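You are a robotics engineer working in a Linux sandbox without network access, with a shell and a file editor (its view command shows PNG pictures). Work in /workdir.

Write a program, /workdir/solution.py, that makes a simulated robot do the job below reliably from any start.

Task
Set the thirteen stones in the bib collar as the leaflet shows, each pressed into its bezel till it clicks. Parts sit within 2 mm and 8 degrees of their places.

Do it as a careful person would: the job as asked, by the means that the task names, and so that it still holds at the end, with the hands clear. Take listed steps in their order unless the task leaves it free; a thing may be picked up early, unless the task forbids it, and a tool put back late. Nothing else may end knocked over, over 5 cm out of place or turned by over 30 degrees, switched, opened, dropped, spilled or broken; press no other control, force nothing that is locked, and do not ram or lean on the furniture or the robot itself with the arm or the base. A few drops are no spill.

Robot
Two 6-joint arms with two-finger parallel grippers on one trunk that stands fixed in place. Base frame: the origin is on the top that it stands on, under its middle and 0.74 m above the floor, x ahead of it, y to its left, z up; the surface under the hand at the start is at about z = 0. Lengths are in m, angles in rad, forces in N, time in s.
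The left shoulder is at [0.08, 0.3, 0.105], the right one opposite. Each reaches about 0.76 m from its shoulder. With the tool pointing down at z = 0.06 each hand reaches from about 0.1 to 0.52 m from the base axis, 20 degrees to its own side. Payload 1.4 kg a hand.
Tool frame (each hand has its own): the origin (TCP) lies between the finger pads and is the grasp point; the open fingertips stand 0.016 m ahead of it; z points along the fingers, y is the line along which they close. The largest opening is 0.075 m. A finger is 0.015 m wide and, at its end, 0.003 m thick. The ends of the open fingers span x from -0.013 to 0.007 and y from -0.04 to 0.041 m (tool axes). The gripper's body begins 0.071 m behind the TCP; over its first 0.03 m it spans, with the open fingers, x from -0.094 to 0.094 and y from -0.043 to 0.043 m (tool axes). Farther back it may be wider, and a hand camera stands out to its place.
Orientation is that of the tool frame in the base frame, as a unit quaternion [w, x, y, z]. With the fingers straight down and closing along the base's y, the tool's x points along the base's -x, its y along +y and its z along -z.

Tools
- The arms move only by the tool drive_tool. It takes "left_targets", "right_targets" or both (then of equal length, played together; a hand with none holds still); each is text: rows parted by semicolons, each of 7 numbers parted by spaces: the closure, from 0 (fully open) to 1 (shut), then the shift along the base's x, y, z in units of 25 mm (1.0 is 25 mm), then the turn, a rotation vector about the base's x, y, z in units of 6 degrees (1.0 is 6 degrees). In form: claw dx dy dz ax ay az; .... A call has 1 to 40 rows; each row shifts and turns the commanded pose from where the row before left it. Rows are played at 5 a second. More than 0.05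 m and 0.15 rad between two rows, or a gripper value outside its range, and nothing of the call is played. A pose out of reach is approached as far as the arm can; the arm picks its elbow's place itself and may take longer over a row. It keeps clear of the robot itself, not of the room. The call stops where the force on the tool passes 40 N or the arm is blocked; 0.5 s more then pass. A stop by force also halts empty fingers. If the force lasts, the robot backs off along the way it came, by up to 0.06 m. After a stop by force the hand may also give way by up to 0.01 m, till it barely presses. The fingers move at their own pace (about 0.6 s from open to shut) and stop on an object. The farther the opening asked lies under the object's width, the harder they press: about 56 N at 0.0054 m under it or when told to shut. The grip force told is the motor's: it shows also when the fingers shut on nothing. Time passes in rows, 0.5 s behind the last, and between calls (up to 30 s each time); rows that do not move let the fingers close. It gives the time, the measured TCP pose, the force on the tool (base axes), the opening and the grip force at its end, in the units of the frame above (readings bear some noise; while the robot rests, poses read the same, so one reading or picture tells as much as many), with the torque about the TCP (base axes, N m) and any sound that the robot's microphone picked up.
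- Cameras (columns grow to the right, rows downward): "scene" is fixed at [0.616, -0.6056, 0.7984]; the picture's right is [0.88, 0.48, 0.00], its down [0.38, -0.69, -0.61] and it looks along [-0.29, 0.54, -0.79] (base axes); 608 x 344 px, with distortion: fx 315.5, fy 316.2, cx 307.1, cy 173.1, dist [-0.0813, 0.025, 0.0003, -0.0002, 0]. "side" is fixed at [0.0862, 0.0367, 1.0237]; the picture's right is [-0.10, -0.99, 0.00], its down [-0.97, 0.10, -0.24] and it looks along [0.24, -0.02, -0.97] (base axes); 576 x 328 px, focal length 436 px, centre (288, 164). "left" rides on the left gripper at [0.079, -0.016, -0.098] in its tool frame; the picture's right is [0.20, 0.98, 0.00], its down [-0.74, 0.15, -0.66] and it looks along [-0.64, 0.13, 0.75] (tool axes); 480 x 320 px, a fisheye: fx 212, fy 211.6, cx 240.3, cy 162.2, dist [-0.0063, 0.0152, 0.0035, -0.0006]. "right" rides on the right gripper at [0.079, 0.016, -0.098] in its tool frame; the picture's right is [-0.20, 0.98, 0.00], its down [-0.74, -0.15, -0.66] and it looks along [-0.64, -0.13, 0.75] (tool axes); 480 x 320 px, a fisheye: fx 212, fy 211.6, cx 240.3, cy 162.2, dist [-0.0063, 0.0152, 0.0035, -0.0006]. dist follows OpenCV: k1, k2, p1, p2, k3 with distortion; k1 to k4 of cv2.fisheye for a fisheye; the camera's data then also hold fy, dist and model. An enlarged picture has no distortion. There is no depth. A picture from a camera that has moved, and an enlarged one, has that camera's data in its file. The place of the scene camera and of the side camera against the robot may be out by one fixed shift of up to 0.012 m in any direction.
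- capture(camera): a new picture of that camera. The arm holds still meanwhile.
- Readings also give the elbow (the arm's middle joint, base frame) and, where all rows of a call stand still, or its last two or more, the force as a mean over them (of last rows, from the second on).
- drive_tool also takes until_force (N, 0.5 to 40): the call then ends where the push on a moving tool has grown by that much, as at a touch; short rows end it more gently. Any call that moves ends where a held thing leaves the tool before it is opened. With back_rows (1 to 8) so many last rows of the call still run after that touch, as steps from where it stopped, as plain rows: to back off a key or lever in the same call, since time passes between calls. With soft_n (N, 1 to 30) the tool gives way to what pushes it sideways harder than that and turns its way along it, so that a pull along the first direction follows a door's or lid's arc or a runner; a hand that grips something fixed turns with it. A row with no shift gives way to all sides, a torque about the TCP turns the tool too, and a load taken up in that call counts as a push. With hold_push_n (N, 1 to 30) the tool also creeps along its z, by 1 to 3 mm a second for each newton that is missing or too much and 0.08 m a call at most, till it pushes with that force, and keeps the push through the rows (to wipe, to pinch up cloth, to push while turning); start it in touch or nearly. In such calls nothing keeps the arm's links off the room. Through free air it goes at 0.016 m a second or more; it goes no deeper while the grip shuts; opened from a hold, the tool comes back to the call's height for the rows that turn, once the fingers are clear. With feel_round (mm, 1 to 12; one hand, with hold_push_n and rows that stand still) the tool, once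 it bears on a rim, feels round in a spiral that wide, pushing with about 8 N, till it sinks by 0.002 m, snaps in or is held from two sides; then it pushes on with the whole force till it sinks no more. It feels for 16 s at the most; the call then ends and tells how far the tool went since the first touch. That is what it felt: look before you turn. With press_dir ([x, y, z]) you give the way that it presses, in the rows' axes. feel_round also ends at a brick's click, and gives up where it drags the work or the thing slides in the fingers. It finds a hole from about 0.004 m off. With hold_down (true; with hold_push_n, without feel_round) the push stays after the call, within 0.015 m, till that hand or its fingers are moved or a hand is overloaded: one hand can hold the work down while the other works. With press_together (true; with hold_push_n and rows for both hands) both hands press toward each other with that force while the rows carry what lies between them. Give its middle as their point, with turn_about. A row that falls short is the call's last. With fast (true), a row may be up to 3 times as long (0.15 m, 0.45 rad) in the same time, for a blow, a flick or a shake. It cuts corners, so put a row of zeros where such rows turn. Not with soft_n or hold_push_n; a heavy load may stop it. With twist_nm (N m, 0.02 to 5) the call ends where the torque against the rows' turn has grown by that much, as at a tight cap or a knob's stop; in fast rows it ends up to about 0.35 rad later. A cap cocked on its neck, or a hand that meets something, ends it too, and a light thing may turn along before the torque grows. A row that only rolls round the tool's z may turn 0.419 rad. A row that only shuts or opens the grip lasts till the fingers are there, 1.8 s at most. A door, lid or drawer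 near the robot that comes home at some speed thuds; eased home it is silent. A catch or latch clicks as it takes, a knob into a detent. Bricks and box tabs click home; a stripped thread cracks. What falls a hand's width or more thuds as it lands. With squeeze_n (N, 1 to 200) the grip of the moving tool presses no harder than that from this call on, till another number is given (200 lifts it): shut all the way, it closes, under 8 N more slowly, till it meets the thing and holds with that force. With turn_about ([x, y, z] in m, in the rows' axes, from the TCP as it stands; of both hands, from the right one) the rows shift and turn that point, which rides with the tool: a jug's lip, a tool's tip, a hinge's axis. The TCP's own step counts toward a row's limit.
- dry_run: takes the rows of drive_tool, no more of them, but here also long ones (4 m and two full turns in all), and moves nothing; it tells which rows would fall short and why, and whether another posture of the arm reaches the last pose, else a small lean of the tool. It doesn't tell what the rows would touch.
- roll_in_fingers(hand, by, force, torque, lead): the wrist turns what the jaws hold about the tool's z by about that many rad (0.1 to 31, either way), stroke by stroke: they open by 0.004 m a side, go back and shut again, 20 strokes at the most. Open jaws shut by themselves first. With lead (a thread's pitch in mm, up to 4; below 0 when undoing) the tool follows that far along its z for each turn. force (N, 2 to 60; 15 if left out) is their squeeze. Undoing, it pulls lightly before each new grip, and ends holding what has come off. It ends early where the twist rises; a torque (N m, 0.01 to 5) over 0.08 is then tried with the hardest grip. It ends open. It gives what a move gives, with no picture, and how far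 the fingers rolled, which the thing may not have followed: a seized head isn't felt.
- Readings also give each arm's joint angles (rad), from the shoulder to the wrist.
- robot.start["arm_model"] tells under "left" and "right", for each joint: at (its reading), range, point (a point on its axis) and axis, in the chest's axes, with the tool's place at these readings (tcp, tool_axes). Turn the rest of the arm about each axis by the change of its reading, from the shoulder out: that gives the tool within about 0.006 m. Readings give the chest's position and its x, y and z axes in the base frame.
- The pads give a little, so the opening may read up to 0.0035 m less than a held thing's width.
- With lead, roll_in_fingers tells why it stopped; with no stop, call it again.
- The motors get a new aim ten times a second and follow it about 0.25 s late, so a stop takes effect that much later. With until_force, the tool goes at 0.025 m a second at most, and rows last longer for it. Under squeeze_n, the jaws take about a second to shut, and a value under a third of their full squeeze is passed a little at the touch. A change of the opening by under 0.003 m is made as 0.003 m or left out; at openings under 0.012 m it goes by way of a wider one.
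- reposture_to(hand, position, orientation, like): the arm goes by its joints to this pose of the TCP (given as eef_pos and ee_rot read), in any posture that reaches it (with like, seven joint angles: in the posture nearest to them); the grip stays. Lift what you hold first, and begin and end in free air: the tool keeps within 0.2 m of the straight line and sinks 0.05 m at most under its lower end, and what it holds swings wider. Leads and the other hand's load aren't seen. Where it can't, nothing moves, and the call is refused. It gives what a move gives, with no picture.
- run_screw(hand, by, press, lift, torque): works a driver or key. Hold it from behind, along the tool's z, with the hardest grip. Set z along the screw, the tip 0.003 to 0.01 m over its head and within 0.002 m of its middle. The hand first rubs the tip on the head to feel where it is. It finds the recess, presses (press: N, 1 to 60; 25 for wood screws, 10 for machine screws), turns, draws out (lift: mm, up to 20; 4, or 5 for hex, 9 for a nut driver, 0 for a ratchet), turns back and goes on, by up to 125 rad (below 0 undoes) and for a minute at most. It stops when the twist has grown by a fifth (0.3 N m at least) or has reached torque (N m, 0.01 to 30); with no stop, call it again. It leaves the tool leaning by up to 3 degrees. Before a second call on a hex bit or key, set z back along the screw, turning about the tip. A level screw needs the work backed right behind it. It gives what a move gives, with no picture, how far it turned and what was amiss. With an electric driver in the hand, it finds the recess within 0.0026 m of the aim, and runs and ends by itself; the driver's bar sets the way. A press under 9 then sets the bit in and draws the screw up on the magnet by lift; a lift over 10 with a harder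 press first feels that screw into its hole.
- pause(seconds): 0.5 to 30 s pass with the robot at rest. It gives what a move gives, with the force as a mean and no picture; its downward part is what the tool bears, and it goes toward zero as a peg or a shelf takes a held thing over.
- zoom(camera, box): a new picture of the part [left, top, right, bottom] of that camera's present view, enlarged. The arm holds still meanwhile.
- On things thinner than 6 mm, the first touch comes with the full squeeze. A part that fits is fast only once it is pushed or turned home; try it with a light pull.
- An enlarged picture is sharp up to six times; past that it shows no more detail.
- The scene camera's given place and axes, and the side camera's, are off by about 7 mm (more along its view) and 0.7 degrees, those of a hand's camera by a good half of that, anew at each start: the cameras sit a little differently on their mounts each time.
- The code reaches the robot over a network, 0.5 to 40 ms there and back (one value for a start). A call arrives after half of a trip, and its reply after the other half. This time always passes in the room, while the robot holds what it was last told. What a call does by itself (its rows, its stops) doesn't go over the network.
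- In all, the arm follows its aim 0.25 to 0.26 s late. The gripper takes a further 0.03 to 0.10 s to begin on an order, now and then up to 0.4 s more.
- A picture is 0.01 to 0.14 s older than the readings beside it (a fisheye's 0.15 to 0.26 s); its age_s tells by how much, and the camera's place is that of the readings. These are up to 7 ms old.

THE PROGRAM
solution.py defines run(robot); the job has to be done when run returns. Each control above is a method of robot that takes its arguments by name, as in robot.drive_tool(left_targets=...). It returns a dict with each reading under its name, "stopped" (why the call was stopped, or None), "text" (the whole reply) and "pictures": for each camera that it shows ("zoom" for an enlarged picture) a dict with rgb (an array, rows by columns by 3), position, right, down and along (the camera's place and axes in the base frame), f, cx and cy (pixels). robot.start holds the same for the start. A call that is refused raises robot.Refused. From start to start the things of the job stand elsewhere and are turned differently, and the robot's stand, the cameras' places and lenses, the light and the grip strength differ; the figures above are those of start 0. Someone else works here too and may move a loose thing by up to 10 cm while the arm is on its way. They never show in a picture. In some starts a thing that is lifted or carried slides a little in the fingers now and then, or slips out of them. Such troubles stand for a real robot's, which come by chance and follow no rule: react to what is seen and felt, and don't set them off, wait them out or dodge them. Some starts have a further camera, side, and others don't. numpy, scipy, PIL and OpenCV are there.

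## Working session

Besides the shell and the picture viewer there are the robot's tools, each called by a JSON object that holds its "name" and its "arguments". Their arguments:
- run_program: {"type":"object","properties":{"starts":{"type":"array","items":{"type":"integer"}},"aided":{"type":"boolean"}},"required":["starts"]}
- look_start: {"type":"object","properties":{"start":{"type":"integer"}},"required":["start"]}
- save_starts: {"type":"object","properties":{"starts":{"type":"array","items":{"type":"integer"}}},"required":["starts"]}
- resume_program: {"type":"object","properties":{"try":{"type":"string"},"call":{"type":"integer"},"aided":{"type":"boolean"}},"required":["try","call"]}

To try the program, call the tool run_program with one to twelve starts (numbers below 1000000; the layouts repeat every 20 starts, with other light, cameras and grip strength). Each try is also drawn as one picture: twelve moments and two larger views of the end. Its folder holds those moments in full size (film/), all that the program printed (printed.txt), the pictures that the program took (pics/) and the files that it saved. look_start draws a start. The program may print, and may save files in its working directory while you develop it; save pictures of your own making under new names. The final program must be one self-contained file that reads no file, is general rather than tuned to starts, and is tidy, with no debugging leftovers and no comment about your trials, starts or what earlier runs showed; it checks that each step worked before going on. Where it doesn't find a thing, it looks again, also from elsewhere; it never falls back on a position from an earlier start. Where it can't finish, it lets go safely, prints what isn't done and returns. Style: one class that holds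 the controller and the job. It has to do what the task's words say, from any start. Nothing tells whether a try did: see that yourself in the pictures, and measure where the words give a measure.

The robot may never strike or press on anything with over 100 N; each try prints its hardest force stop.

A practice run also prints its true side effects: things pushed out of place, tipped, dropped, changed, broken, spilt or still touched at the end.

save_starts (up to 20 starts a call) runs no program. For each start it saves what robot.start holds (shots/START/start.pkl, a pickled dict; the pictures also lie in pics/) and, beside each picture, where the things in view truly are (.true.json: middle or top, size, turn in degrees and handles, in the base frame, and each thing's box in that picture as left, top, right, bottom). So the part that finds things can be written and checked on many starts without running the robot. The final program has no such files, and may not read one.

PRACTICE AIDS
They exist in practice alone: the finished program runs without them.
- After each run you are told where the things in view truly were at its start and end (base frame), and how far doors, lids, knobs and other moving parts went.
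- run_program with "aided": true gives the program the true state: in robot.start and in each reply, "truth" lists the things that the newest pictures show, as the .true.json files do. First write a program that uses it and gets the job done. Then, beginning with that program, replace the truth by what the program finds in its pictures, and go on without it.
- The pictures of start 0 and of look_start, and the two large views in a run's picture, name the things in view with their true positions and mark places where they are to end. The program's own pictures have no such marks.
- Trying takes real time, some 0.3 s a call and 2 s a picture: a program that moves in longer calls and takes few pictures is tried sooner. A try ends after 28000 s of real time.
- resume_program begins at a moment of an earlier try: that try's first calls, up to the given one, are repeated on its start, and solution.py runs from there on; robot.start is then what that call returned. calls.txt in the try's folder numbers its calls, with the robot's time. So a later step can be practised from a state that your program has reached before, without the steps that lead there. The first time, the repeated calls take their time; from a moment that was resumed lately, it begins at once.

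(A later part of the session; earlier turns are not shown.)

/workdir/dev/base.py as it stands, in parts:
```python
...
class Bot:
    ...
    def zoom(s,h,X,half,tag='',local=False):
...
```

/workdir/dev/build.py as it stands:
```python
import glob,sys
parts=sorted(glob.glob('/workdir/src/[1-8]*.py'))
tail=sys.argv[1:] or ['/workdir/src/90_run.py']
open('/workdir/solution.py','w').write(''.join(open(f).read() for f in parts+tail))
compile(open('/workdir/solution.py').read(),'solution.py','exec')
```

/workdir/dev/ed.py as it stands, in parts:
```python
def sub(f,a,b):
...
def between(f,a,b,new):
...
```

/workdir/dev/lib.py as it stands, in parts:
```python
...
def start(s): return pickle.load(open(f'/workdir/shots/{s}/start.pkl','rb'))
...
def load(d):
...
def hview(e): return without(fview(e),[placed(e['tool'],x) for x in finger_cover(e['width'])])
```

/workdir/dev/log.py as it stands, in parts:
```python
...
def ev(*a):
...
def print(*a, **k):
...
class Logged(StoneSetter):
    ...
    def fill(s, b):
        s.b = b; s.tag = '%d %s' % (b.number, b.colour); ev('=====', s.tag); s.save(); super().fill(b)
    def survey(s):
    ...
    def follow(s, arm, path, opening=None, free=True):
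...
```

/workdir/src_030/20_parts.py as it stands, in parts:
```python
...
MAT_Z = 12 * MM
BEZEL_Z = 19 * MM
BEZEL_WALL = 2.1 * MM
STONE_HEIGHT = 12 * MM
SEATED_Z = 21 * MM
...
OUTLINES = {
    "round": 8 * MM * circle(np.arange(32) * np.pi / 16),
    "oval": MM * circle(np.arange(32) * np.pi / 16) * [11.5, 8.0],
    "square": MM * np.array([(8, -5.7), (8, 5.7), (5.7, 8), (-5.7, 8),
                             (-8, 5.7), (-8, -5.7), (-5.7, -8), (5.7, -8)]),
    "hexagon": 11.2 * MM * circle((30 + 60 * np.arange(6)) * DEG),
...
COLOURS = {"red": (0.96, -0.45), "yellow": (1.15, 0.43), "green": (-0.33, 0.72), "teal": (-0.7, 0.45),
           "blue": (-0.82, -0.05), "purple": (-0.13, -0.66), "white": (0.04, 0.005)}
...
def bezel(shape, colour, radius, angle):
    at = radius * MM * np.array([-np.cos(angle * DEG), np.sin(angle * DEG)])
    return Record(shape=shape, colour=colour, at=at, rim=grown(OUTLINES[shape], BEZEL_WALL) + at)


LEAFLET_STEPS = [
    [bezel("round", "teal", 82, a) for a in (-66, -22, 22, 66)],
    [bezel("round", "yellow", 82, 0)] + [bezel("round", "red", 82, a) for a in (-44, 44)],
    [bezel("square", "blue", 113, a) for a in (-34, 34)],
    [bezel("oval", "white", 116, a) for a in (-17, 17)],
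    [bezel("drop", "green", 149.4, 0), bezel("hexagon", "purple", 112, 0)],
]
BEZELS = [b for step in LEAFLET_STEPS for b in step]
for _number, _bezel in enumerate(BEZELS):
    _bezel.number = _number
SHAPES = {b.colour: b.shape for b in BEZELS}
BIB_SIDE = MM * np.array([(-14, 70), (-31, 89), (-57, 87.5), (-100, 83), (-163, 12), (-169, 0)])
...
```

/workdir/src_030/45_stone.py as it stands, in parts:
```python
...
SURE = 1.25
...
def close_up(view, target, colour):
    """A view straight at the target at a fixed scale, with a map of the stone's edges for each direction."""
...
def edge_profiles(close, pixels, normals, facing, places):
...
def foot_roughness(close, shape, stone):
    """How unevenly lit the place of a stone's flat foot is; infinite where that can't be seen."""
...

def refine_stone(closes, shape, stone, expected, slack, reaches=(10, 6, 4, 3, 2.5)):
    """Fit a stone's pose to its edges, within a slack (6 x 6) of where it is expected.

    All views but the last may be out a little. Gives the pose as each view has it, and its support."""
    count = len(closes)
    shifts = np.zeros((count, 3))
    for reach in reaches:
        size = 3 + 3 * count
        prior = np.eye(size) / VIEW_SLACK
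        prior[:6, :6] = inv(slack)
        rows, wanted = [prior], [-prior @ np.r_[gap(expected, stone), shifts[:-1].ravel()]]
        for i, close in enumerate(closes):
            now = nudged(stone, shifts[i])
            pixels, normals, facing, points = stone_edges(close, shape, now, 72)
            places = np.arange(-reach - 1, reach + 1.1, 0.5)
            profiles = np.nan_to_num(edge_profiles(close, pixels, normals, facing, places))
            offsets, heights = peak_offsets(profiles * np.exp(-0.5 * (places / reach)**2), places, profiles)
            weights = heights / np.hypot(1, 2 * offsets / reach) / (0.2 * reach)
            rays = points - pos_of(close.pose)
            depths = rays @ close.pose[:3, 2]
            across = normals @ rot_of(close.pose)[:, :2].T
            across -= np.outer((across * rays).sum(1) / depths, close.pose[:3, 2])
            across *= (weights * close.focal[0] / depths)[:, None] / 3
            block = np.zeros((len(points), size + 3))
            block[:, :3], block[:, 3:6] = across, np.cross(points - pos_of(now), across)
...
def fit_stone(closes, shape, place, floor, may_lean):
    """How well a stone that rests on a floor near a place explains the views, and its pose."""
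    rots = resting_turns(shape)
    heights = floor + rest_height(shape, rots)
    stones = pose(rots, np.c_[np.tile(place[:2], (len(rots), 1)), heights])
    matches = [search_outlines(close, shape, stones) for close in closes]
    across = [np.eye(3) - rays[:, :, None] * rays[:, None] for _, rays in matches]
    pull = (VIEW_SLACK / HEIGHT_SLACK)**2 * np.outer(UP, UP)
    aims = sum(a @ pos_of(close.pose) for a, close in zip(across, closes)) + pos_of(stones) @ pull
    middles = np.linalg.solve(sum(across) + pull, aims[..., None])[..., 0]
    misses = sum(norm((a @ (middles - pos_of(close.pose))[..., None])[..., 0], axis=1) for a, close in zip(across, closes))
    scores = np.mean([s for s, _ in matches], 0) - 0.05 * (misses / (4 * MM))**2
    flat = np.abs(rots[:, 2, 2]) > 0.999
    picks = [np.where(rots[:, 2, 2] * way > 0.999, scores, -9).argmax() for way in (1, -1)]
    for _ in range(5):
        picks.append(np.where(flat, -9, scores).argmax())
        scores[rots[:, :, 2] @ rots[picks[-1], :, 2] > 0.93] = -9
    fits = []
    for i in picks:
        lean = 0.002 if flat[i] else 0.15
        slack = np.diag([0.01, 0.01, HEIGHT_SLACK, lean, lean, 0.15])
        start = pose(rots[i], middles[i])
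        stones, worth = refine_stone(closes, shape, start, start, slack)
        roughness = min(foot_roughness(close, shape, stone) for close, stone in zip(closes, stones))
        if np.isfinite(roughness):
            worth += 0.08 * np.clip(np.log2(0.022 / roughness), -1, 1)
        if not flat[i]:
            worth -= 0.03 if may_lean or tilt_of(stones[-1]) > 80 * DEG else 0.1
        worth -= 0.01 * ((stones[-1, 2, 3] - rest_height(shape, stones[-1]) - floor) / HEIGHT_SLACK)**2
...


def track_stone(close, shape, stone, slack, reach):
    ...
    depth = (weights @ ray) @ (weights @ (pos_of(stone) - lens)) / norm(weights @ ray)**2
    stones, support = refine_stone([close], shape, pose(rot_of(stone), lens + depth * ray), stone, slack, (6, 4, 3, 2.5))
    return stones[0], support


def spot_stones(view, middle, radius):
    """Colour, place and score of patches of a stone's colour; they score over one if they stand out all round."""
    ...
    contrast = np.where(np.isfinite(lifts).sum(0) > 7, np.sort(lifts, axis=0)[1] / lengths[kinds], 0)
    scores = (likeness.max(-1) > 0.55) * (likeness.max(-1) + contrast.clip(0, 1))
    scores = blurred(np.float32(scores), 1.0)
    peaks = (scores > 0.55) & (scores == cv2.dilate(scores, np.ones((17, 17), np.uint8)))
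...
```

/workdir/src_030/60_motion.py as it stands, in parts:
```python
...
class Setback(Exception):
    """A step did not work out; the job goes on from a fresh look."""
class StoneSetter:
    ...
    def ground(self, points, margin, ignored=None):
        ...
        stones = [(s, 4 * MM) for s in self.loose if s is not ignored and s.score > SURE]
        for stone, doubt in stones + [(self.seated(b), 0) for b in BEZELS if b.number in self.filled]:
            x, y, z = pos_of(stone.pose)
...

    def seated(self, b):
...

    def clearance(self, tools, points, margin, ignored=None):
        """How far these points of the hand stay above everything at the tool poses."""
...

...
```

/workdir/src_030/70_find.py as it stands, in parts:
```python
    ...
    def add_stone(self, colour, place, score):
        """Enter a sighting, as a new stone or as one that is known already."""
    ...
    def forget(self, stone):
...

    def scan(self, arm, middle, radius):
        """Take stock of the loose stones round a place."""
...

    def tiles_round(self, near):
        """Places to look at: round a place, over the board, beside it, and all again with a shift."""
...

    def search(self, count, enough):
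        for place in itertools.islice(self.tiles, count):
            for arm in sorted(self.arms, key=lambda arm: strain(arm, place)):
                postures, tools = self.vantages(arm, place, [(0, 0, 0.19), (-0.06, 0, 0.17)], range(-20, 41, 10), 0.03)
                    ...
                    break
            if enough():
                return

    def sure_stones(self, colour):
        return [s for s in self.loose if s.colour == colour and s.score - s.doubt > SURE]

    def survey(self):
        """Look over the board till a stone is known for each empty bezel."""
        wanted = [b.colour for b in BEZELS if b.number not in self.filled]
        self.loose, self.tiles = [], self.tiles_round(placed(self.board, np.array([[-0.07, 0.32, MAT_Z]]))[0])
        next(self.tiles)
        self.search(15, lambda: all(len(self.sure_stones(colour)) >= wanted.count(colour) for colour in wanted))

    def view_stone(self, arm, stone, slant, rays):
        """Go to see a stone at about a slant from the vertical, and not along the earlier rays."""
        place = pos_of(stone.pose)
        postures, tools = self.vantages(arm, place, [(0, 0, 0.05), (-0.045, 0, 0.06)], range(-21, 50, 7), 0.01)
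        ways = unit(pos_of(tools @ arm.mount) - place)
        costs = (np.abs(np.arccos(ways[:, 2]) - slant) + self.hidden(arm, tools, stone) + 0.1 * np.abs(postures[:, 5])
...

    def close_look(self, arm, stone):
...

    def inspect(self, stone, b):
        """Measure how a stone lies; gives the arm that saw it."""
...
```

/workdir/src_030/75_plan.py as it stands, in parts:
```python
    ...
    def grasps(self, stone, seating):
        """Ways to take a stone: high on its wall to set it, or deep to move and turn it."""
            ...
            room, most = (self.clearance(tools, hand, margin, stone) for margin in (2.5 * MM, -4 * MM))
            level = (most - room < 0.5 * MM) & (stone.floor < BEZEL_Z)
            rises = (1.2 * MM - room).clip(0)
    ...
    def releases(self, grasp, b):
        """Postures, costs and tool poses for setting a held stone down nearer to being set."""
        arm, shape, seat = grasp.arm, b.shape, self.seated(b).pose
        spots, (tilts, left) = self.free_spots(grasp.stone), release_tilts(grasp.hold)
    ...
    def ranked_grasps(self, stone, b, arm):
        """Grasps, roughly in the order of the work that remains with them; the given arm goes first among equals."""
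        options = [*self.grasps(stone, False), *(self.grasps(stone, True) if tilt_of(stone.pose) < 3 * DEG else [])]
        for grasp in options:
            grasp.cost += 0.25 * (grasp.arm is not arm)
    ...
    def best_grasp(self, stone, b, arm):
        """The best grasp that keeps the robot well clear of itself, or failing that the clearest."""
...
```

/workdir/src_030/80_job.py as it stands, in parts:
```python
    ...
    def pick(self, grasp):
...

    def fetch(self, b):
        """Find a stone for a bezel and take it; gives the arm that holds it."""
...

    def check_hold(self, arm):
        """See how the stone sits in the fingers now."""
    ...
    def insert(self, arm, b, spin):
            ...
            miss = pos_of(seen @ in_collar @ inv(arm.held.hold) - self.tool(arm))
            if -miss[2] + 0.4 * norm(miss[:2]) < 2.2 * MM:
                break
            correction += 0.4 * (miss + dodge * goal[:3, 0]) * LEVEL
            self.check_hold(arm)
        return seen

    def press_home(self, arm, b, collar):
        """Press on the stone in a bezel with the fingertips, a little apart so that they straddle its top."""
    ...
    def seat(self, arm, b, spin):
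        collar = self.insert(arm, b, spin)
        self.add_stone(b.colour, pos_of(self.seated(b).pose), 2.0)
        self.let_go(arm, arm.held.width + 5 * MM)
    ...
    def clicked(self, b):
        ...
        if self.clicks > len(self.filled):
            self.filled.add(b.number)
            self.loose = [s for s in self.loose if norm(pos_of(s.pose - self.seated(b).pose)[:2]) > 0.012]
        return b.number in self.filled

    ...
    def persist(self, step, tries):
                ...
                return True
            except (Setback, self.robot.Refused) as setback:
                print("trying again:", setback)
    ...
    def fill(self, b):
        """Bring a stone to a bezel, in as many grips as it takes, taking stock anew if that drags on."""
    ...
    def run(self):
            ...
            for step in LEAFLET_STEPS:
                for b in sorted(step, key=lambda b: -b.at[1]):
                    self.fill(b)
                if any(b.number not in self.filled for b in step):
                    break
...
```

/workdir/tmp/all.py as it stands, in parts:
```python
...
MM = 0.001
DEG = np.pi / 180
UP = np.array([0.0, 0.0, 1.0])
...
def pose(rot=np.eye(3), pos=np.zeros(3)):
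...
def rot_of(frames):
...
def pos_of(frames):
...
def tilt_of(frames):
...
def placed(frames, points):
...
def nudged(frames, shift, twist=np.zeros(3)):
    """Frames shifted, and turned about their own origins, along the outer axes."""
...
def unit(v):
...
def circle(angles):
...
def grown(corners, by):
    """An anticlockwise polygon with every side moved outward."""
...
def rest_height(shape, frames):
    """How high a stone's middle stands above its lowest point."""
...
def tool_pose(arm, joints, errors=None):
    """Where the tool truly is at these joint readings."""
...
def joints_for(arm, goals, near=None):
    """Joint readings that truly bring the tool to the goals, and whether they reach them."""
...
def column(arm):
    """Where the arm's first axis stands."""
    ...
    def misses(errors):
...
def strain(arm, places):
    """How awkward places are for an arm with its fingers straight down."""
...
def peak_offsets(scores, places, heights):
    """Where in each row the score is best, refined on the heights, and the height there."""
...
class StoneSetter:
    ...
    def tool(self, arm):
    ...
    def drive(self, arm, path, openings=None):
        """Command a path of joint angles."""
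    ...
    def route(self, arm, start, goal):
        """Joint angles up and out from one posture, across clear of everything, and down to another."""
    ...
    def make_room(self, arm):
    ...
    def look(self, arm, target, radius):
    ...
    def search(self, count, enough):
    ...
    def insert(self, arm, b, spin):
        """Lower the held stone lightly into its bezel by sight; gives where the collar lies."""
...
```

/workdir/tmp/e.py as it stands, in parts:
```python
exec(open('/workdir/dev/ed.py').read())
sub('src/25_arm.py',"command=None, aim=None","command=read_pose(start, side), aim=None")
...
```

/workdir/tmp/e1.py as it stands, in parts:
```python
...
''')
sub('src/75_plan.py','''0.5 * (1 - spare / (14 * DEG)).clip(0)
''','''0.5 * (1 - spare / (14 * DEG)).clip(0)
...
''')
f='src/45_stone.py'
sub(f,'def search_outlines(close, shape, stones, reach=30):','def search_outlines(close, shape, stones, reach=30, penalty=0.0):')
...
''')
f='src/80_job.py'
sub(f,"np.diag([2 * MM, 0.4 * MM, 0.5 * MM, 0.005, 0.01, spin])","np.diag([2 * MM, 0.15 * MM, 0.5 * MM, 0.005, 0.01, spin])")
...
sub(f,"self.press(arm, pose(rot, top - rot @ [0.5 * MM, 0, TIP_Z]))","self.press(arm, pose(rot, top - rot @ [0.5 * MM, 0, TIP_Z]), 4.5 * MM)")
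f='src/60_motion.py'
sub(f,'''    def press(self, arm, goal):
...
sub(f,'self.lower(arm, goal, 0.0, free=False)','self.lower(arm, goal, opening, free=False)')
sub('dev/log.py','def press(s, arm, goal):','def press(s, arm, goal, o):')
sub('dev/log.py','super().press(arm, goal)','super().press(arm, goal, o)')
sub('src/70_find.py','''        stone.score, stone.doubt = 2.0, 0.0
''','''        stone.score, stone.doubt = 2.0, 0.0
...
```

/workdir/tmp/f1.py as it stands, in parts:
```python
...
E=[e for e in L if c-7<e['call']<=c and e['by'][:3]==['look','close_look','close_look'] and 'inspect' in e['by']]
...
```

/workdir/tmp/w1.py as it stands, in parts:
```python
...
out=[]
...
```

View /workdir/tmp/m.png

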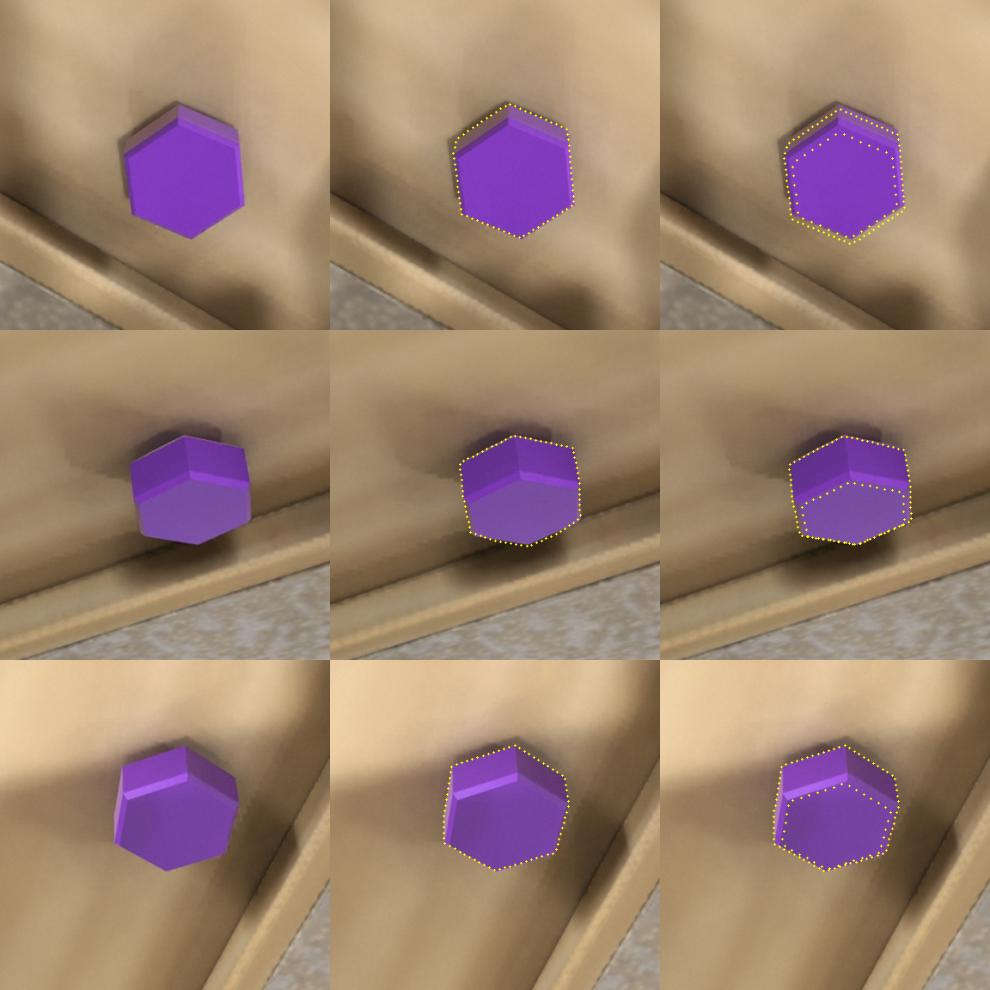

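```bash
cd /workdir; cat dev/ed.py; python3 - <<'E'
exec(open('dev/ed.py').read())
f='src/45_stone.py'
sub(f,'''def refine_stone(closes, shape, stone, expected, slack, reaches=(10, 6, 4, 3, 2.5)):
    """Fit a stone's pose to its edges, within a slack (6 x 6) of where it is expected.

    All views but the last may be out a little. Gives the pose as each view has it, and its support."""
    count = len(closes)
    shifts = np.zeros((count, 3))
    for reach in reaches:''','''def refine_stone(closes, shape, places, expected, slack):
    """Fit a stone's pose to its edges, from a place for each view, within a slack (6 x 6) of the expected pose.

    All views but the last may be out a little. Gives the pose as each view has it, and its support."""
    count = len(closes)
    stone, shifts = pose(rot_of(expected), places[-1]), places - places[-1]
    for reach in (6, 6, 4, 3, 2.5):''')
sub(f,'''            places = np.arange(-reach - 1, reach + 1.1, 0.5)
            profiles = np.nan_to_num(edge_profiles(close, pixels, normals, facing, places))
            offsets, heights = peak_offsets(profiles * np.exp(-0.5 * (places / reach)**2), places, profiles)''',
'''            steps = np.arange(-reach - 1, reach + 1.1, 0.5)
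            profiles = np.nan_to_num(edge_profiles(close, pixels, normals, facing, steps))
            offsets, heights = peak_offsets(profiles * np.exp(-0.5 * (steps / reach)**2), steps, profiles)''')
sub(f,'''    misses = sum(norm((a @ (middles - pos_of(close.pose))[..., None])[..., 0], axis=1) for a, close in zip(across, closes))
    scores = np.mean([s for s, _ in matches], 0) - 0.05 * (misses / (4 * MM))**2
''','''    misses = np.array([(a @ (middles - pos_of(close.pose))[..., None])[..., 0] for a, close in zip(across, closes)])
    scores = np.mean([s for s, _ in matches], 0) - 0.05 * (norm(misses, axis=-1).sum(0) / (4 * MM))**2
''')
sub(f,'''        start = pose(rots[i], middles[i])
        stones, worth = refine_stone(closes, shape, start, start, slack)
''','''        stones, worth = refine_stone(closes, shape, middles[i] - misses[:, i], pose(rots[i], middles[i]), slack)
''')
sub(f,'''refine_stone([close], shape, pose(rot_of(stone), lens + depth * ray), stone, slack, (6, 4, 3, 2.5))''','''refine_stone([close], shape, (lens + depth * ray)[None], stone, slack)''')
E
python3 tmp/f1.py 030_start26 513 0
cat > tmp/f2.py <<'E'
exec(open('/workdir/dev/lib.py').read())
import glob,re
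cv2.setNumThreads(1)
part=int(sys.argv[1]); out=[]
old=refine_stone; R=[]
def refine_stone(*a,**k):
    r=old(*a,**k); R.append(r); return r
for d in sorted(glob.glob('runs/029_*')+glob.glob('runs/030_*')+glob.glob('runs/023_*'))[part::2]:
    L=load(d)
    for l in open(d+'/events.txt'):
        m=re.search(r'^(\d+) .*inspect \[(.*?)\] tilt (\d+) worth \[(.+?)\] err \[(.*?)\].*truetilt (\d+)',l)
        if not m: continue
        c=int(m[1]); E=[]
        for e in [e for e in L if e['call']<=c][::-1]:
            if e['by'][:4]!=['look','close_look','close_look','inspect']: break
            E.insert(0,e)
        if len(E)<2: continue
        st=E[0]['stone']; closes=[close_up(hview(e),pos_of(e['stone'].pose),st.colour) for e in E]
        z=float(m[2].split()[2]); floor=.019 if z>24 else .012 if z>14 else 0
        for n in range(2,len(E)+1):
            R.clear(); w,f=fit_stone(closes[:n],st.shape,pos_of(st.pose),floor,False)
            H=[dict(tilt=np.degrees(tilt_of(r[0][-1])),sup=r[1],dz=1e3*(r[0][-1,2,3]-rest_height(st.shape,r[0][-1])-floor),rough=[float(foot_roughness(k,st.shape,s)) for k,s in zip(closes,r[0])]) for r in R]
            out.append(dict(d=d,c=c,n=n,colour=st.colour,true=int(m[6]),off=np.hypot(*np.array(m[5].split(),float)[:2]),old=m[4],w=w,tilt=np.degrees(tilt_of(f)),H=H))
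pickle.dump(out,open('tmp/fits%d.pkl'%part,'wb'))
E
export OMP_NUM_THREADS=1; (time python3 tmp/f2.py 0) & python3 tmp/f2.py 1; wait
```

```text
def sub(f,a,b):
    f='/workdir/'+f; s=open(f).read(); assert s.count(a)==1,(f,s.count(a),a); open(f,'w').write(s.replace(a,b))
def between(f,a,b,new):
    f='/workdir/'+f; s=open(f).read(); i=s.index(a); j=s.index(b,i) if b else len(s); open(f,'w').write(s[:i]+new+s[j:])
[(507, 21), (510, 56), (513, 42)]
tilt 0 sup 0.90 z 2.8 rough [inf, inf, inf]
tilt 180 sup 0.90 z 0.2 rough [0.004, 0.011, 0.016]
tilt 8 sup 0.80 z 0.1 rough [inf, inf, inf]
tilt 24 sup 0.63 z -1.6 rough [inf, inf, inf]
tilt 43 sup 0.58 z -3.9 rough [inf, inf, inf]
tilt 166 sup 0.63 z -1.7 rough [0.008, 0.03, 0.056]
tilt 155 sup 0.62 z -2.6 rough [0.006, 0.108, 0.073]
0.980347092209179 179.94373905525498
real	3m55.802s
user	3m53.343s
sys	0m0.706s
```

```bash
cd /workdir; cat > tmp/f3.py <<'E'
import pickle,numpy as np
F=pickle.load(open('tmp/fits0.pkl','rb'))+pickle.load(open('tmp/fits1.pkl','rb'))
F=[f for f in F if f['off']<35]; print(len(F))
print('wrong:'); 
for f in F:
    if abs(f['tilt']-f['true'])>6: print(f['d'],f['c'],f['n'],f['colour'],f['true'],round(f['tilt']),round(f['w'],2),f['old'])
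print('lowest worth',np.sort([f['w'] for f in F])[:10].round(2))
for col in ('teal','red','yellow','blue','white','green','purple'):
  for true in (0,180):
    G=[f for f in F if f['colour']==col and abs(f['true']-true)<4]
    if not G: continue
    ds=np.array([f['H'][0]['sup']-f['H'][1]['sup'] for f in G]); r=np.array([min(f['H'][1]['rough']) for f in G]); rm=np.array([max([x for x in f['H'][1]['rough'] if x<9] or [9]) for f in G])
    marg=ds-.08*np.clip(np.log2(.022/r),-1,1)
    print(col,true,len(G),'dsup %.2f..%.2f..%.2f'%(ds.min(),np.median(ds),ds.max()),'rough %.3f..%.3f..%.3f'%(r.min(),np.median(r),r.max()),'margin',np.sort(marg*(1 if true==0 else -1))[:3].round(2))
E
python3 tmp/f3.py
```

```text
512
wrong:
runs/029_start11 617 2 purple 51 129 0.8 0.87, 0.56, 0.86, 0.7
lowest worth [0.64 0.65 0.68 0.69 0.69 0.71 0.71 0.71 0.73 0.73]
teal 0 133 dsup -0.01..0.03..0.05 rough 0.024..0.087..0.119 margin [0.03 0.07 0.07]
red 0 50 dsup -0.03..0.01..0.05 rough 0.031..0.083..0.139 margin [0.03 0.03 0.05]
yellow 0 29 dsup -0.03..0.02..0.04 rough 0.047..0.069..0.101 margin [0.05 0.08 0.08]
blue 0 48 dsup 0.03..0.10..0.17 rough 0.031..0.053..0.109 margin [0.09 0.09 0.11]
blue 180 14 dsup -0.05..-0.03..-0.01 rough 0.003..0.006..0.009 margin [0.09 0.1  0.1 ]
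white 0 58 dsup -0.00..0.03..0.09 rough 0.052..0.119..0.182 margin [0.08 0.09 0.09]
white 180 12 dsup -0.06..0.02..0.04 rough 0.001..0.004..0.009 margin [0.04 0.04 0.04]
green 0 25 dsup -0.01..0.02..0.08 rough 0.098..0.160..0.211 margin [0.07 0.07 0.07]
purple 0 81 dsup -0.00..0.06..0.15 rough 0.023..0.048..0.208 margin [0.03 0.07 0.08]
purple 180 16 dsup -0.08..-0.02..0.00 rough 0.003..0.006..0.011 margin [0.08 0.08 0.08]
```

```bash
cd /workdir; ls tmp/*.png | head -40; ls runs/003_start1/pics | head -30; ls runs/002_start1/pics | head
```

```text
tmp/m.png
tmp/m2.png
tmp/sheet_scene0.png
tmp/sheet_scene1.png
tmp/sheet_side0.png
tmp/sheet_side1.png
000_left.json
000_left.png
000_right.json
000_right.png
000_scene.json
000_scene.png
000_side.json
000_side.png
001_zoom.json
001_zoom.png
002_zoom.json
002_zoom.png
003_zoom.json
003_zoom.png
004_zoom.json
004_zoom.png
005_zoom.json
005_zoom.png
006_zoom.json
006_zoom.png
008_right.json
008_right.png
009_zoom.json
009_zoom.png
010_zoom.json
010_zoom.png
011_zoom.json
011_zoom.png
000_left.json
000_left.png
000_right.json
000_right.png
000_scene.json
000_scene.png
000_side.json
000_side.png
```

```bash
cd /workdir; python3 - <<'E'
import cv2,glob,numpy as np
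fs=sorted(glob.glob('runs/003_start1/pics/*zoom.png')); print(len(fs))
ims=[cv2.resize(cv2.imread(f),(250,170)) for f in fs[:24]]
for i,(im,f) in enumerate(zip(ims,fs)): cv2.putText(im,f.split('/')[-1][:3],(3,15),0,.5,(0,255,255),2)
while len(ims)%4: ims.append(ims[0]*0)
cv2.imwrite('tmp/m.png',np.vstack([np.hstack(ims[i:i+4]) for i in range(0,len(ims),4)]))
E
```

```text
9
```

View /workdir/tmp/m.png

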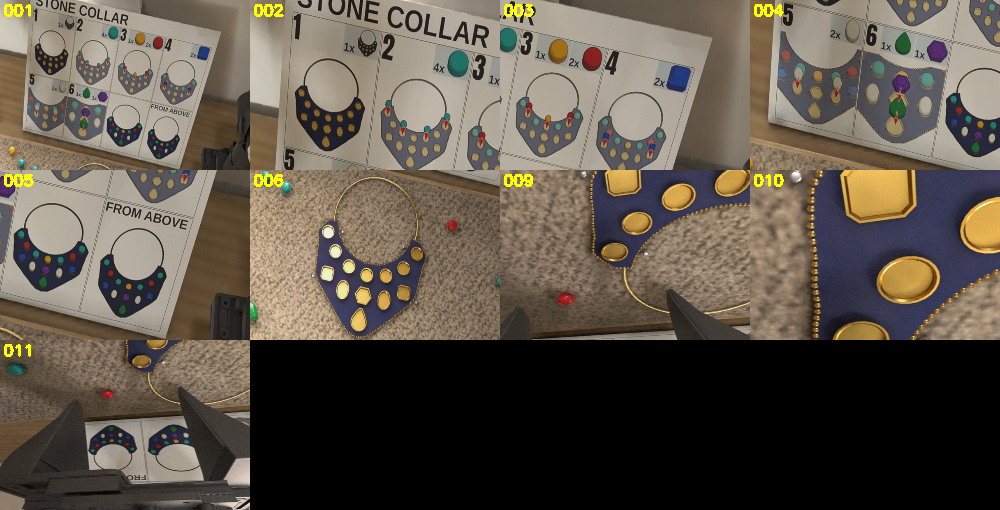

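```bash
cd /workdir; python3 - <<'E'
exec(open('dev/ed.py').read())
f='src/20_parts.py'
between(f,'LEAFLET_STEPS = [','SHAPES = ','''LEAFLET_STEPS = [
    [bezel("round", "teal", 82, angle) for angle in (66, 22, -22, -66)],
    [bezel("round", "yellow", 82, 0), bezel("round", "red", 82, 44), bezel("round", "red", 82, -44)],
    [bezel("square", "blue", 113, 34), bezel("square", "blue", 113, -34)],
    [bezel("oval", "white", 116, 17), bezel("oval", "white", 116, -17)],
    [bezel("drop", "green", 149.4, 0), bezel("hexagon", "purple", 112, 0)],
]
BEZELS = [b for step in LEAFLET_STEPS for b in step]
''')
sub(f,'''    return Record(shape=shape, colour=colour, at=at, rim=grown(OUTLINES[shape], BEZEL_WALL) + at)
''','''    return Record(key=(radius, angle), shape=shape, colour=colour, at=at, rim=grown(OUTLINES[shape], BEZEL_WALL) + at)
''')
sub(f,'BEZEL_Z = 19 * MM\n','BIB_Z = 15 * MM\nBEZEL_Z = 19 * MM\n')
f='src/45_stone.py'
sub(f,'worth += 0.08 * np.clip(np.log2(0.022 / roughness), -1, 1)','worth += 0.09 * np.clip(1.5 * np.log2(0.017 / roughness), -1, 1)')
sub(f,'''    scores = (likeness.max(-1) > 0.55) * (likeness.max(-1) + contrast.clip(0, 1))
''','''    least = np.array([0.35 if colour == "white" else 0.55 for colour in COLOURS])[kinds]
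    scores = (likeness.max(-1) > least) * (likeness.max(-1) + contrast.clip(0, 1))
''')
f='src/70_find.py'
between(f,'    def scan(','    def tiles_round','''    def on_robot(self, place):
        """Whether a place lies on the robot's own mast or on the base plate of an arm."""
        offsets = np.array([place[:2] - column(arm) for arm in self.arms])
        return norm(place[:2]) < 0.075 or np.any((offsets[:, 0] < 0.045) & (np.abs(offsets[:, 1]) < 0.125))

    def scan(self, arm, middle, radius):
        """Take stock of the loose stones round a place."""
        view = self.look(arm, middle, radius + 0.02)
        for colour, place, score in spot_stones(view, middle, radius):
            floor, ray = self.floor(place), place - pos_of(view.pose)
            place = place + ray * (floor + STONE_HEIGHT / 2 - place[2]) / ray[2]
            under = {b.key for b in BEZELS if norm(np.cross(unit(ray), self.seat_of(b) - place)) < 0.011}
            like_metal = colour in ("white", "yellow") and self.floor(place, 0.012) == BEZEL_Z
            if floor > BEZEL_Z or under & self.filled or self.on_robot(place) or (score < 0.95 and not like_metal):
                continue
            if like_metal:
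                score = 0.5 * score if under else min(score, SURE)
            if arm.held is None or colour != arm.held.stone.colour:
                self.add_stone(colour, place, score)

''')
between(f,'    def sure_stones','    def view_stone','''    def sure_stones(self, colour):
        return [s for s in self.loose if s.colour == colour and s.score - s.doubt > SURE]

    def all_found(self, colours):
        """Whether a stone is known for each empty bezel of these colours."""
        wanted = [b.colour for b in BEZELS if b.key not in self.filled]
        return all(len(self.sure_stones(colour)) >= wanted.count(colour) for colour in colours)

    def survey(self):
        """Look over the board from one end till all the stones are found."""
        self.loose, self.tiles = [], self.tiles_round(placed(self.board, np.array([[-0.07, 0.32, MAT_Z]]))[0])
        next(self.tiles)
        self.search(15, COLOURS)

''')
sub(f,'''    def search(self, count, enough):
        for place in itertools.islice(self.tiles, count):
''','''    def search(self, count, colours):
        """Look at the next few places, for as long as a stone of these colours is missing."""
        for _ in range(count):
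            if self.all_found(colours):
                return
            place = next(self.tiles)
''')
sub(f,'''                    break
            if enough():
                return
''','''                    break
''')
between(f,'    def inspect(',None,'''    def measure(self, arm, stone):
        """Fit a stone's shape to views from several sides; tells whether it fits."""
        place, closes = pos_of(stone.pose), [self.close_look(arm, stone)]
        floors = {float(self.floor(place, margin)) for margin in (-9 * MM, 9 * MM)}
        may_lean = self.floor(place, 0.02) != self.floor(place, -0.02) or BEZEL_Z in floors
        if BEZEL_Z in floors:
            floors = floors - {BEZEL_Z} | {BIB_Z + MM, SEATED_Z}
        for slant in (60 * DEG, 45 * DEG):
            if self.view_stone(arm, stone, slant, [-close.pose[:3, 2] for close in closes]):
                closes.append(self.close_look(arm, stone))
            fits = [(*fit_stone(closes, stone.shape, place, floor, may_lean), floor) for floor in floors]
            worth, found, floor = max(fits, key=lambda fit: fit[0])
            if worth > 0.68 and tilt_of(found) < 3 * DEG:
                break
        if worth < 0.6:
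            return False
        above = rest_height(stone.shape, found)
        stone.floor = floor if floor <= MAT_Z else max(found[2, 3] - above, BIB_Z)
        stone.pose = pose(rot_of(found), np.r_[found[:2, 3], stone.floor + above])
        return True

    def inspect(self, stone, b):
        """Go and see how a stone lies; gives the arm that saw it."""
        place, seat = pos_of(stone.pose), self.seat_of(b)
        arms = sorted(self.arms, key=lambda arm: strain(arm, place) + 0.5 * strain(arm, seat))
        arm = next((arm for arm in arms if self.view_stone(arm, stone, 25 * DEG, [])), None)
        stone.doubt += 0.4
        if arm is None:
            raise Setback("no hand can get a view of the %s stone" % stone.colour)
        was_sure, stone.score = stone.score > SURE, 0.0
        self.scan(arm, place, 0.06)
        if not stone.score:
            self.forget(stone)
            if was_sure:
                self.tiles = self.tiles_round(place)
            raise Setback("the %s stone is not where it was" % stone.colour)
        if not self.measure(arm, stone):
            raise Setback("what looked like a %s stone has not its shape" % stone.colour)
        stone.score, stone.doubt = 2.0, min(stone.doubt - 0.3, 0.7)
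        self.loose = [s for s in self.loose if s is stone or norm(pos_of(s.pose - stone.pose)[:2]) > 0.013]
        return arm
''')
f='src/60_motion.py'
sub(f,'''for b in BEZELS if b.number in self.filled]:''','''for b in BEZELS if b.key in self.filled]:''')
sub(f,'''    def clearance(''','''    def seat_of(self, b):
        return pos_of(self.seated(b).pose)

    def clearance(''')
f='src/75_plan.py'
sub(f,'(stone.floor < BEZEL_Z)','(stone.floor <= MAT_Z)')
sub(f,'arm, shape, seat = grasp.arm, b.shape, self.seated(b).pose','arm, shape, seat = grasp.arm, grasp.stone.shape, self.seated(b).pose')
sub(f,'''        options = [*self.grasps(stone, False), *(self.grasps(stone, True) if tilt_of(stone.pose) < 3 * DEG else [])]
''','''        options = list(self.grasps(stone, False))
        if stone.colour == b.colour and tilt_of(stone.pose) < 3 * DEG:
            options += self.grasps(stone, True)
''')
f='src/80_job.py'
between(f,'    def fetch(','    def check_hold','''    def choose_stone(self, b):
        """A stone that lies in the bezel's way, or else the likeliest one of its colour."""
        self.search(5, [b.colour])
        in_way = [s for s in self.loose if s.score - s.doubt > SURE and self.floor(pos_of(s.pose), 4 * MM) == BEZEL_Z
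                  and (s.colour == b.colour or norm(pos_of(s.pose) - self.seat_of(b)) < 0.04)]
        likely = [s for s in self.loose if s.colour == b.colour and s.score - s.doubt > 0.3]
        stones = in_way or self.sure_stones(b.colour) or likely
        if not stones:
            raise Setback("no %s stone is in sight" % b.colour)
        return max(stones, key=lambda s: min(s.score, 1.55) - s.doubt + 0.05 * pos_of(inv(self.collar) @ s.pose)[1])

    def fetch(self, b):
        """Take the stone to be moved next for a bezel; gives the arm that holds it."""
        stone = self.choose_stone(b)
        grasp = self.best_grasp(stone, b, self.inspect(stone, b))
        self.pick(grasp)
        return grasp.arm

''')
sub(f,'''            if -miss[2] + 0.4 * norm(miss[:2]) < 2.2 * MM:
                break
''','''            if -miss[2] + 0.4 * norm(miss[:2]) < 2.2 * MM:
                break
            if -miss[2] > 6 * MM:
                arm.held.seating = False
                self.add_stone(b.colour, self.seat_of(b), 2.0)
                raise Setback("something is in the way at the %s bezel" % b.colour)
''')
sub(f,'self.add_stone(b.colour, pos_of(self.seated(b).pose), 2.0)','self.add_stone(b.colour, self.seat_of(b), 2.0)')
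sub(f,'''            self.filled.add(b.number)
            self.loose = [s for s in self.loose if norm(pos_of(s.pose - self.seated(b).pose)[:2]) > 0.012]
        return b.number in self.filled''','''            self.filled.add(b.key)
            self.loose = [s for s in self.loose if norm((pos_of(s.pose) - self.seat_of(b))[:2]) > 0.012]
        return b.key in self.filled''')
sub(f,'''                for b in sorted(step, key=lambda b: -b.at[1]):
                    self.fill(b)
                if any(b.number not in self.filled for b in step):''','''                for b in step:
                    self.fill(b)
                if any(b.key not in self.filled for b in step):''')
sub(f,'for b in BEZELS if b.number not in self.filled]','for b in BEZELS if b.key not in self.filled]')
sub(f,'except (Setback, self.robot.Refused) as setback:','except (Setback, self.robot.Refused, ValueError, cv2.error) as setback:')
sub('dev/log.py',"s.tag = '%d %s' % (b.number, b.colour)","s.tag = '%s %s' % (b.key, b.colour)")
E
cat src/40_collar.py; grep -n "number" src/*.py
```

```text
# ---------------------------------------------------------------- seeing the collar

def collar_pattern(grid, yaw=0.0):
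    rot = turn_about("z", yaw)[:2, :2]
    return painted(grid, [(BIB @ rot.T, 1)] + [(b.rim @ rot.T, 0) for b in BEZELS])


def search_collar(view):
    """How well, and at what pose, the collar matches best anywhere before the robot."""
    cell = 3 * MM
    grid = plane_grid((-0.05, 0.85), (-0.6, 0.6), cell, BEZEL_Z)
    plane = plane_blueness(view, grid)
    patch = plane_grid((-0.12, 0.12), (-0.12, 0.12), cell, 0)
    blank = cv2.blur(plane**2, patch.shape[:2], anchor=(0, 0)) < 0.005
    best = (-1.0, None)
    for yaw in np.arange(-180, 180, 5) * DEG:
        rot = turn_about("z", yaw)
        middle = rot @ BIB_MIDDLE
        scores = cv2.matchTemplate(plane, blurred(collar_pattern(patch + middle, yaw), 0.7), cv2.TM_CCOEFF_NORMED)
        scores[blank[:len(scores), :scores.shape[1]]] = 0
        i, j = np.unravel_index(scores.argmax(), scores.shape)
        if scores[i, j] > best[0]:
            best = (scores[i, j], pose(rot, (grid[i, j] - patch[0, 0] - middle) * LEVEL))
    return best


def shifted_view(view, x):
    return posed(view, nudged(view.pose, x[:3], x[3:]))


def rough_collar_fit(view, slack):
    """Correct a camera pose (collar frame) that is out by up to some centimetres."""
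    cell, pad, half, near = 1 * MM, 45, 18, 9
    grid = plane_grid((-0.235, 0.055), (-0.155, 0.155), cell, BEZEL_Z)
    plane = plane_blueness(view, grid)
    pattern = blurred(collar_pattern(grid), 1.0)
    scores = cv2.matchTemplate(plane, pattern[pad:-pad, pad:-pad], cv2.TM_CCOEFF_NORMED)
    shift = np.round(best_match(scores)).astype(int) - pad
    start = np.r_[-shift * cell, 0, 0, 0, 0]
    places, pixels = [], []
    for b in BEZELS:
        i, j = np.round((b.at - grid[0, 0, :2]) / cell).astype(int)
        u, v = i + shift[0] - near, j + shift[1] - near
        window = plane[max(u - half, 0):u + half + 2 * near + 1, max(v - half, 0):v + half + 2 * near + 1]
        if window.shape != (2 * (half + near) + 1,) * 2:
            continue
        scores = cv2.matchTemplate(window, pattern[i - half:i + half + 1, j - half:j + half + 1], cv2.TM_CCOEFF_NORMED)
        if scores.max() > 0.55:
            places.append(grid[i, j])
            pixels.append(project(view, grid[u, v] + np.r_[best_match(scores) * cell, 0]))
    if len(places) < 3:
        return shifted_view(view, start)
    places, pixels = np.array(places), np.array(pixels)
    scale = view.focal[0] * MM / norm(places - pos_of(view.pose), axis=1)[:, None]

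    def misfit(x):
        miss = (project(shifted_view(view, x), places) - pixels) / scale
        return np.r_[(miss / (1 + miss**2)**0.25).ravel(), x / slack]
    return shifted_view(view, least_squares(misfit, start, x_scale=0.02).x)


def image_normals(view, points, normals):
    """Pixel places of points on a level outline, and the unit directions across it, outward."""
    pixels = project(view, points)
    ways = unit(project(view, points + 0.1 * MM * np.cross(UP, normals)) - pixels)
    across = np.c_[-ways[:, 1], ways[:, 0]]
    return pixels, across * np.sign(((project(view, points + 0.1 * MM * normals) - pixels) * across).sum(1))[:, None]


def fine_collar_fit(view, expected, slack, filled):
    """Fit a camera pose (collar frame) to the bezels' rims; gives it and the share of rim points found."""
    points, normals = map(np.vstack, zip(*(along_outline(b.rim, 36) for b in BEZELS)))
    facing = (unit(pos_of(view.pose)[:2] - points) * normals).sum(1)
    usable = ~np.repeat([b.number in filled for b in BEZELS], 36) | (facing > 0.1)
    points, normals = lifted(points[usable], BEZEL_Z), lifted(normals[usable], 0)
    rgb = blurred(view.rgb, 0.7)
    cloth = sample(rgb, project(view, points + 3 * MM * normals)[None])[0]
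    cloth = cloth[np.isfinite(cloth).all(1)]
    if len(cloth) < 30:
        return view.pose, 0.0
    ratio = np.percentile(cloth[:, :2].mean(1) / (cloth[:, 2] + 1), 35)
    gold = rgb[..., :2].mean(2) - ratio * rgb[..., 2]
    x, view = gap(expected, view.pose), posed(view, expected)
    for reach in (3.0, 1.5, 0.8, 0.5):
        now = shifted_view(view, x)
        pixels, across = image_normals(now, points, normals)
        per_mm = norm(project(now, points + MM * now.pose[:3, 0]) - pixels, axis=1)
        step = np.maximum(0.1 * per_mm, 0.5)
        span = int(np.clip(reach * np.median(per_mm / step), 3, 30))
        places = np.arange(-span - 3, span + 10)
        profile = sample(gold, pixels[:, None] + (across * step[:, None])[:, None] * places[:, None])
        inside = np.isfinite(profile).all(1)
        profile = np.nan_to_num(profile)
        drop = np.maximum(profile[:, 1:-11] - profile[:, 5:-7], 0)
        beyond = np.maximum(profile[:, 8:-4], profile[:, 12:]).clip(0)
        score = drop / (drop + 30) - 0.8 * beyond / (beyond + 30)
        around = np.abs(np.arange(2 * span + 1) - score.argmax(1)[:, None]) <= 2
        offsets, _ = peak_offsets(np.where(around, drop, -1), places[3:-9], drop)
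        good = inside & (score.max(1) > 0.15)
        if good.sum() < 25:
            return now.pose, 0.0
        targets = pixels + across * (offsets * step)[:, None]

        def misfit(y):
            miss = ((project(shifted_view(view, y), points[good]) - targets[good]) * across[good]).sum(1)
            miss = miss / (3 * reach * step[good])
            return np.r_[np.sign(miss) * np.sqrt(np.log1p(miss**2)), y / slack]
        result = least_squares(misfit, x, x_scale=0.02, max_nfev=12)
        x = result.x
    return shifted_view(view, x).pose, (np.abs(result.fun[:-6]) < 1.0).sum() / max(inside.sum(), 60)

src/40_collar.py:75:    usable = ~np.repeat([b.number in filled for b in BEZELS], 36) | (facing > 0.1)
src/60_motion.py:94:                numbers = np.r_[1 - opening / FULL_OPENING, step[:3] / 0.025, step[3:] / (6 * DEG)]
src/60_motion.py:95:                rows.append(" ".join("%.5f" % n for n in numbers))
src/60_motion.py:252:        """The number of the cheapest sequence of postures that the robot accepts, or None."""
src/75_plan.py:86:        for number, grasp in enumerate(sorted(options, key=lambda grasp: grasp.least)):
src/75_plan.py:91:                heapq.heappush(weighed, (grasp.cost + onward, number, grasp))
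```

```bash
cd /workdir; sed -i 's/b.number in filled/b.key in filled/' src/40_collar.py; cat > dev/inj.py <<'E'

class Faulty(Logged):
    def __init__(s, robot):
        super().__init__(robot); s.rng = np.random.default_rng(int(np.asarray(robot.start['pictures']['scene']['rgb']).sum())); s.plan = None; s.drops = 0
        s.shift_at = s.rng.integers(0, 20)
    def fill(s, b):
        if len(s.filled) == s.shift_at:
            d = s.rng.uniform(.03, .09) * circle(s.rng.uniform(0, 7)); s.collar = nudged(s.collar, np.r_[d, 0], s.rng.uniform(-.2, .2) * UP); ev('FAULT collar', d * 1e3)
        super().fill(b)
    def deliver(s, arm, b):
        s.plan = s.rng.choice(['way', 'hover', 'beside', 'beside']) if s.rng.random() < .3 and s.drops < 5 and arm.held.seating else None
        try: return super().deliver(arm, b)
        finally: s.plan = None
    def travel(s, arm, goal, opening=None):
        if not (s.plan and arm.held): return super().travel(arm, goal, opening)
        plan, s.plan = s.plan, None; s.drops += 1; s.make_room(arm)
        at = goal
        if plan == 'beside': at = joints_for(arm, nudged(tool_pose(arm, goal), np.r_[s.rng.uniform(.005, .025) * circle(s.rng.uniform(0, 7)), 0]), goal)[0]
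        if plan == 'way':
            r = s.route(arm, arm.joints, goal); at = r[int(len(r) * s.rng.uniform(.4, .9))]
        s.follow(arm, s.route(arm, arm.joints, at))
        ev('FAULT drop', plan, arm.held.stone.colour, pos_of(inv(s.collar) @ s.tool(arm) @ arm.held.hold) * 1e3)
        held, arm.held = arm.held, None
        s.drive(arm, np.tile(arm.aim, (4, 1)), held.width + .004); s.drive(arm, np.tile(arm.aim, (5, 1)), 0.0); arm.held = held
        super().travel(arm, goal, opening)
Logged = Faulty
E
python3 dev/build.py dev/log.py dev/inj.py
```

```text
(no output)
```

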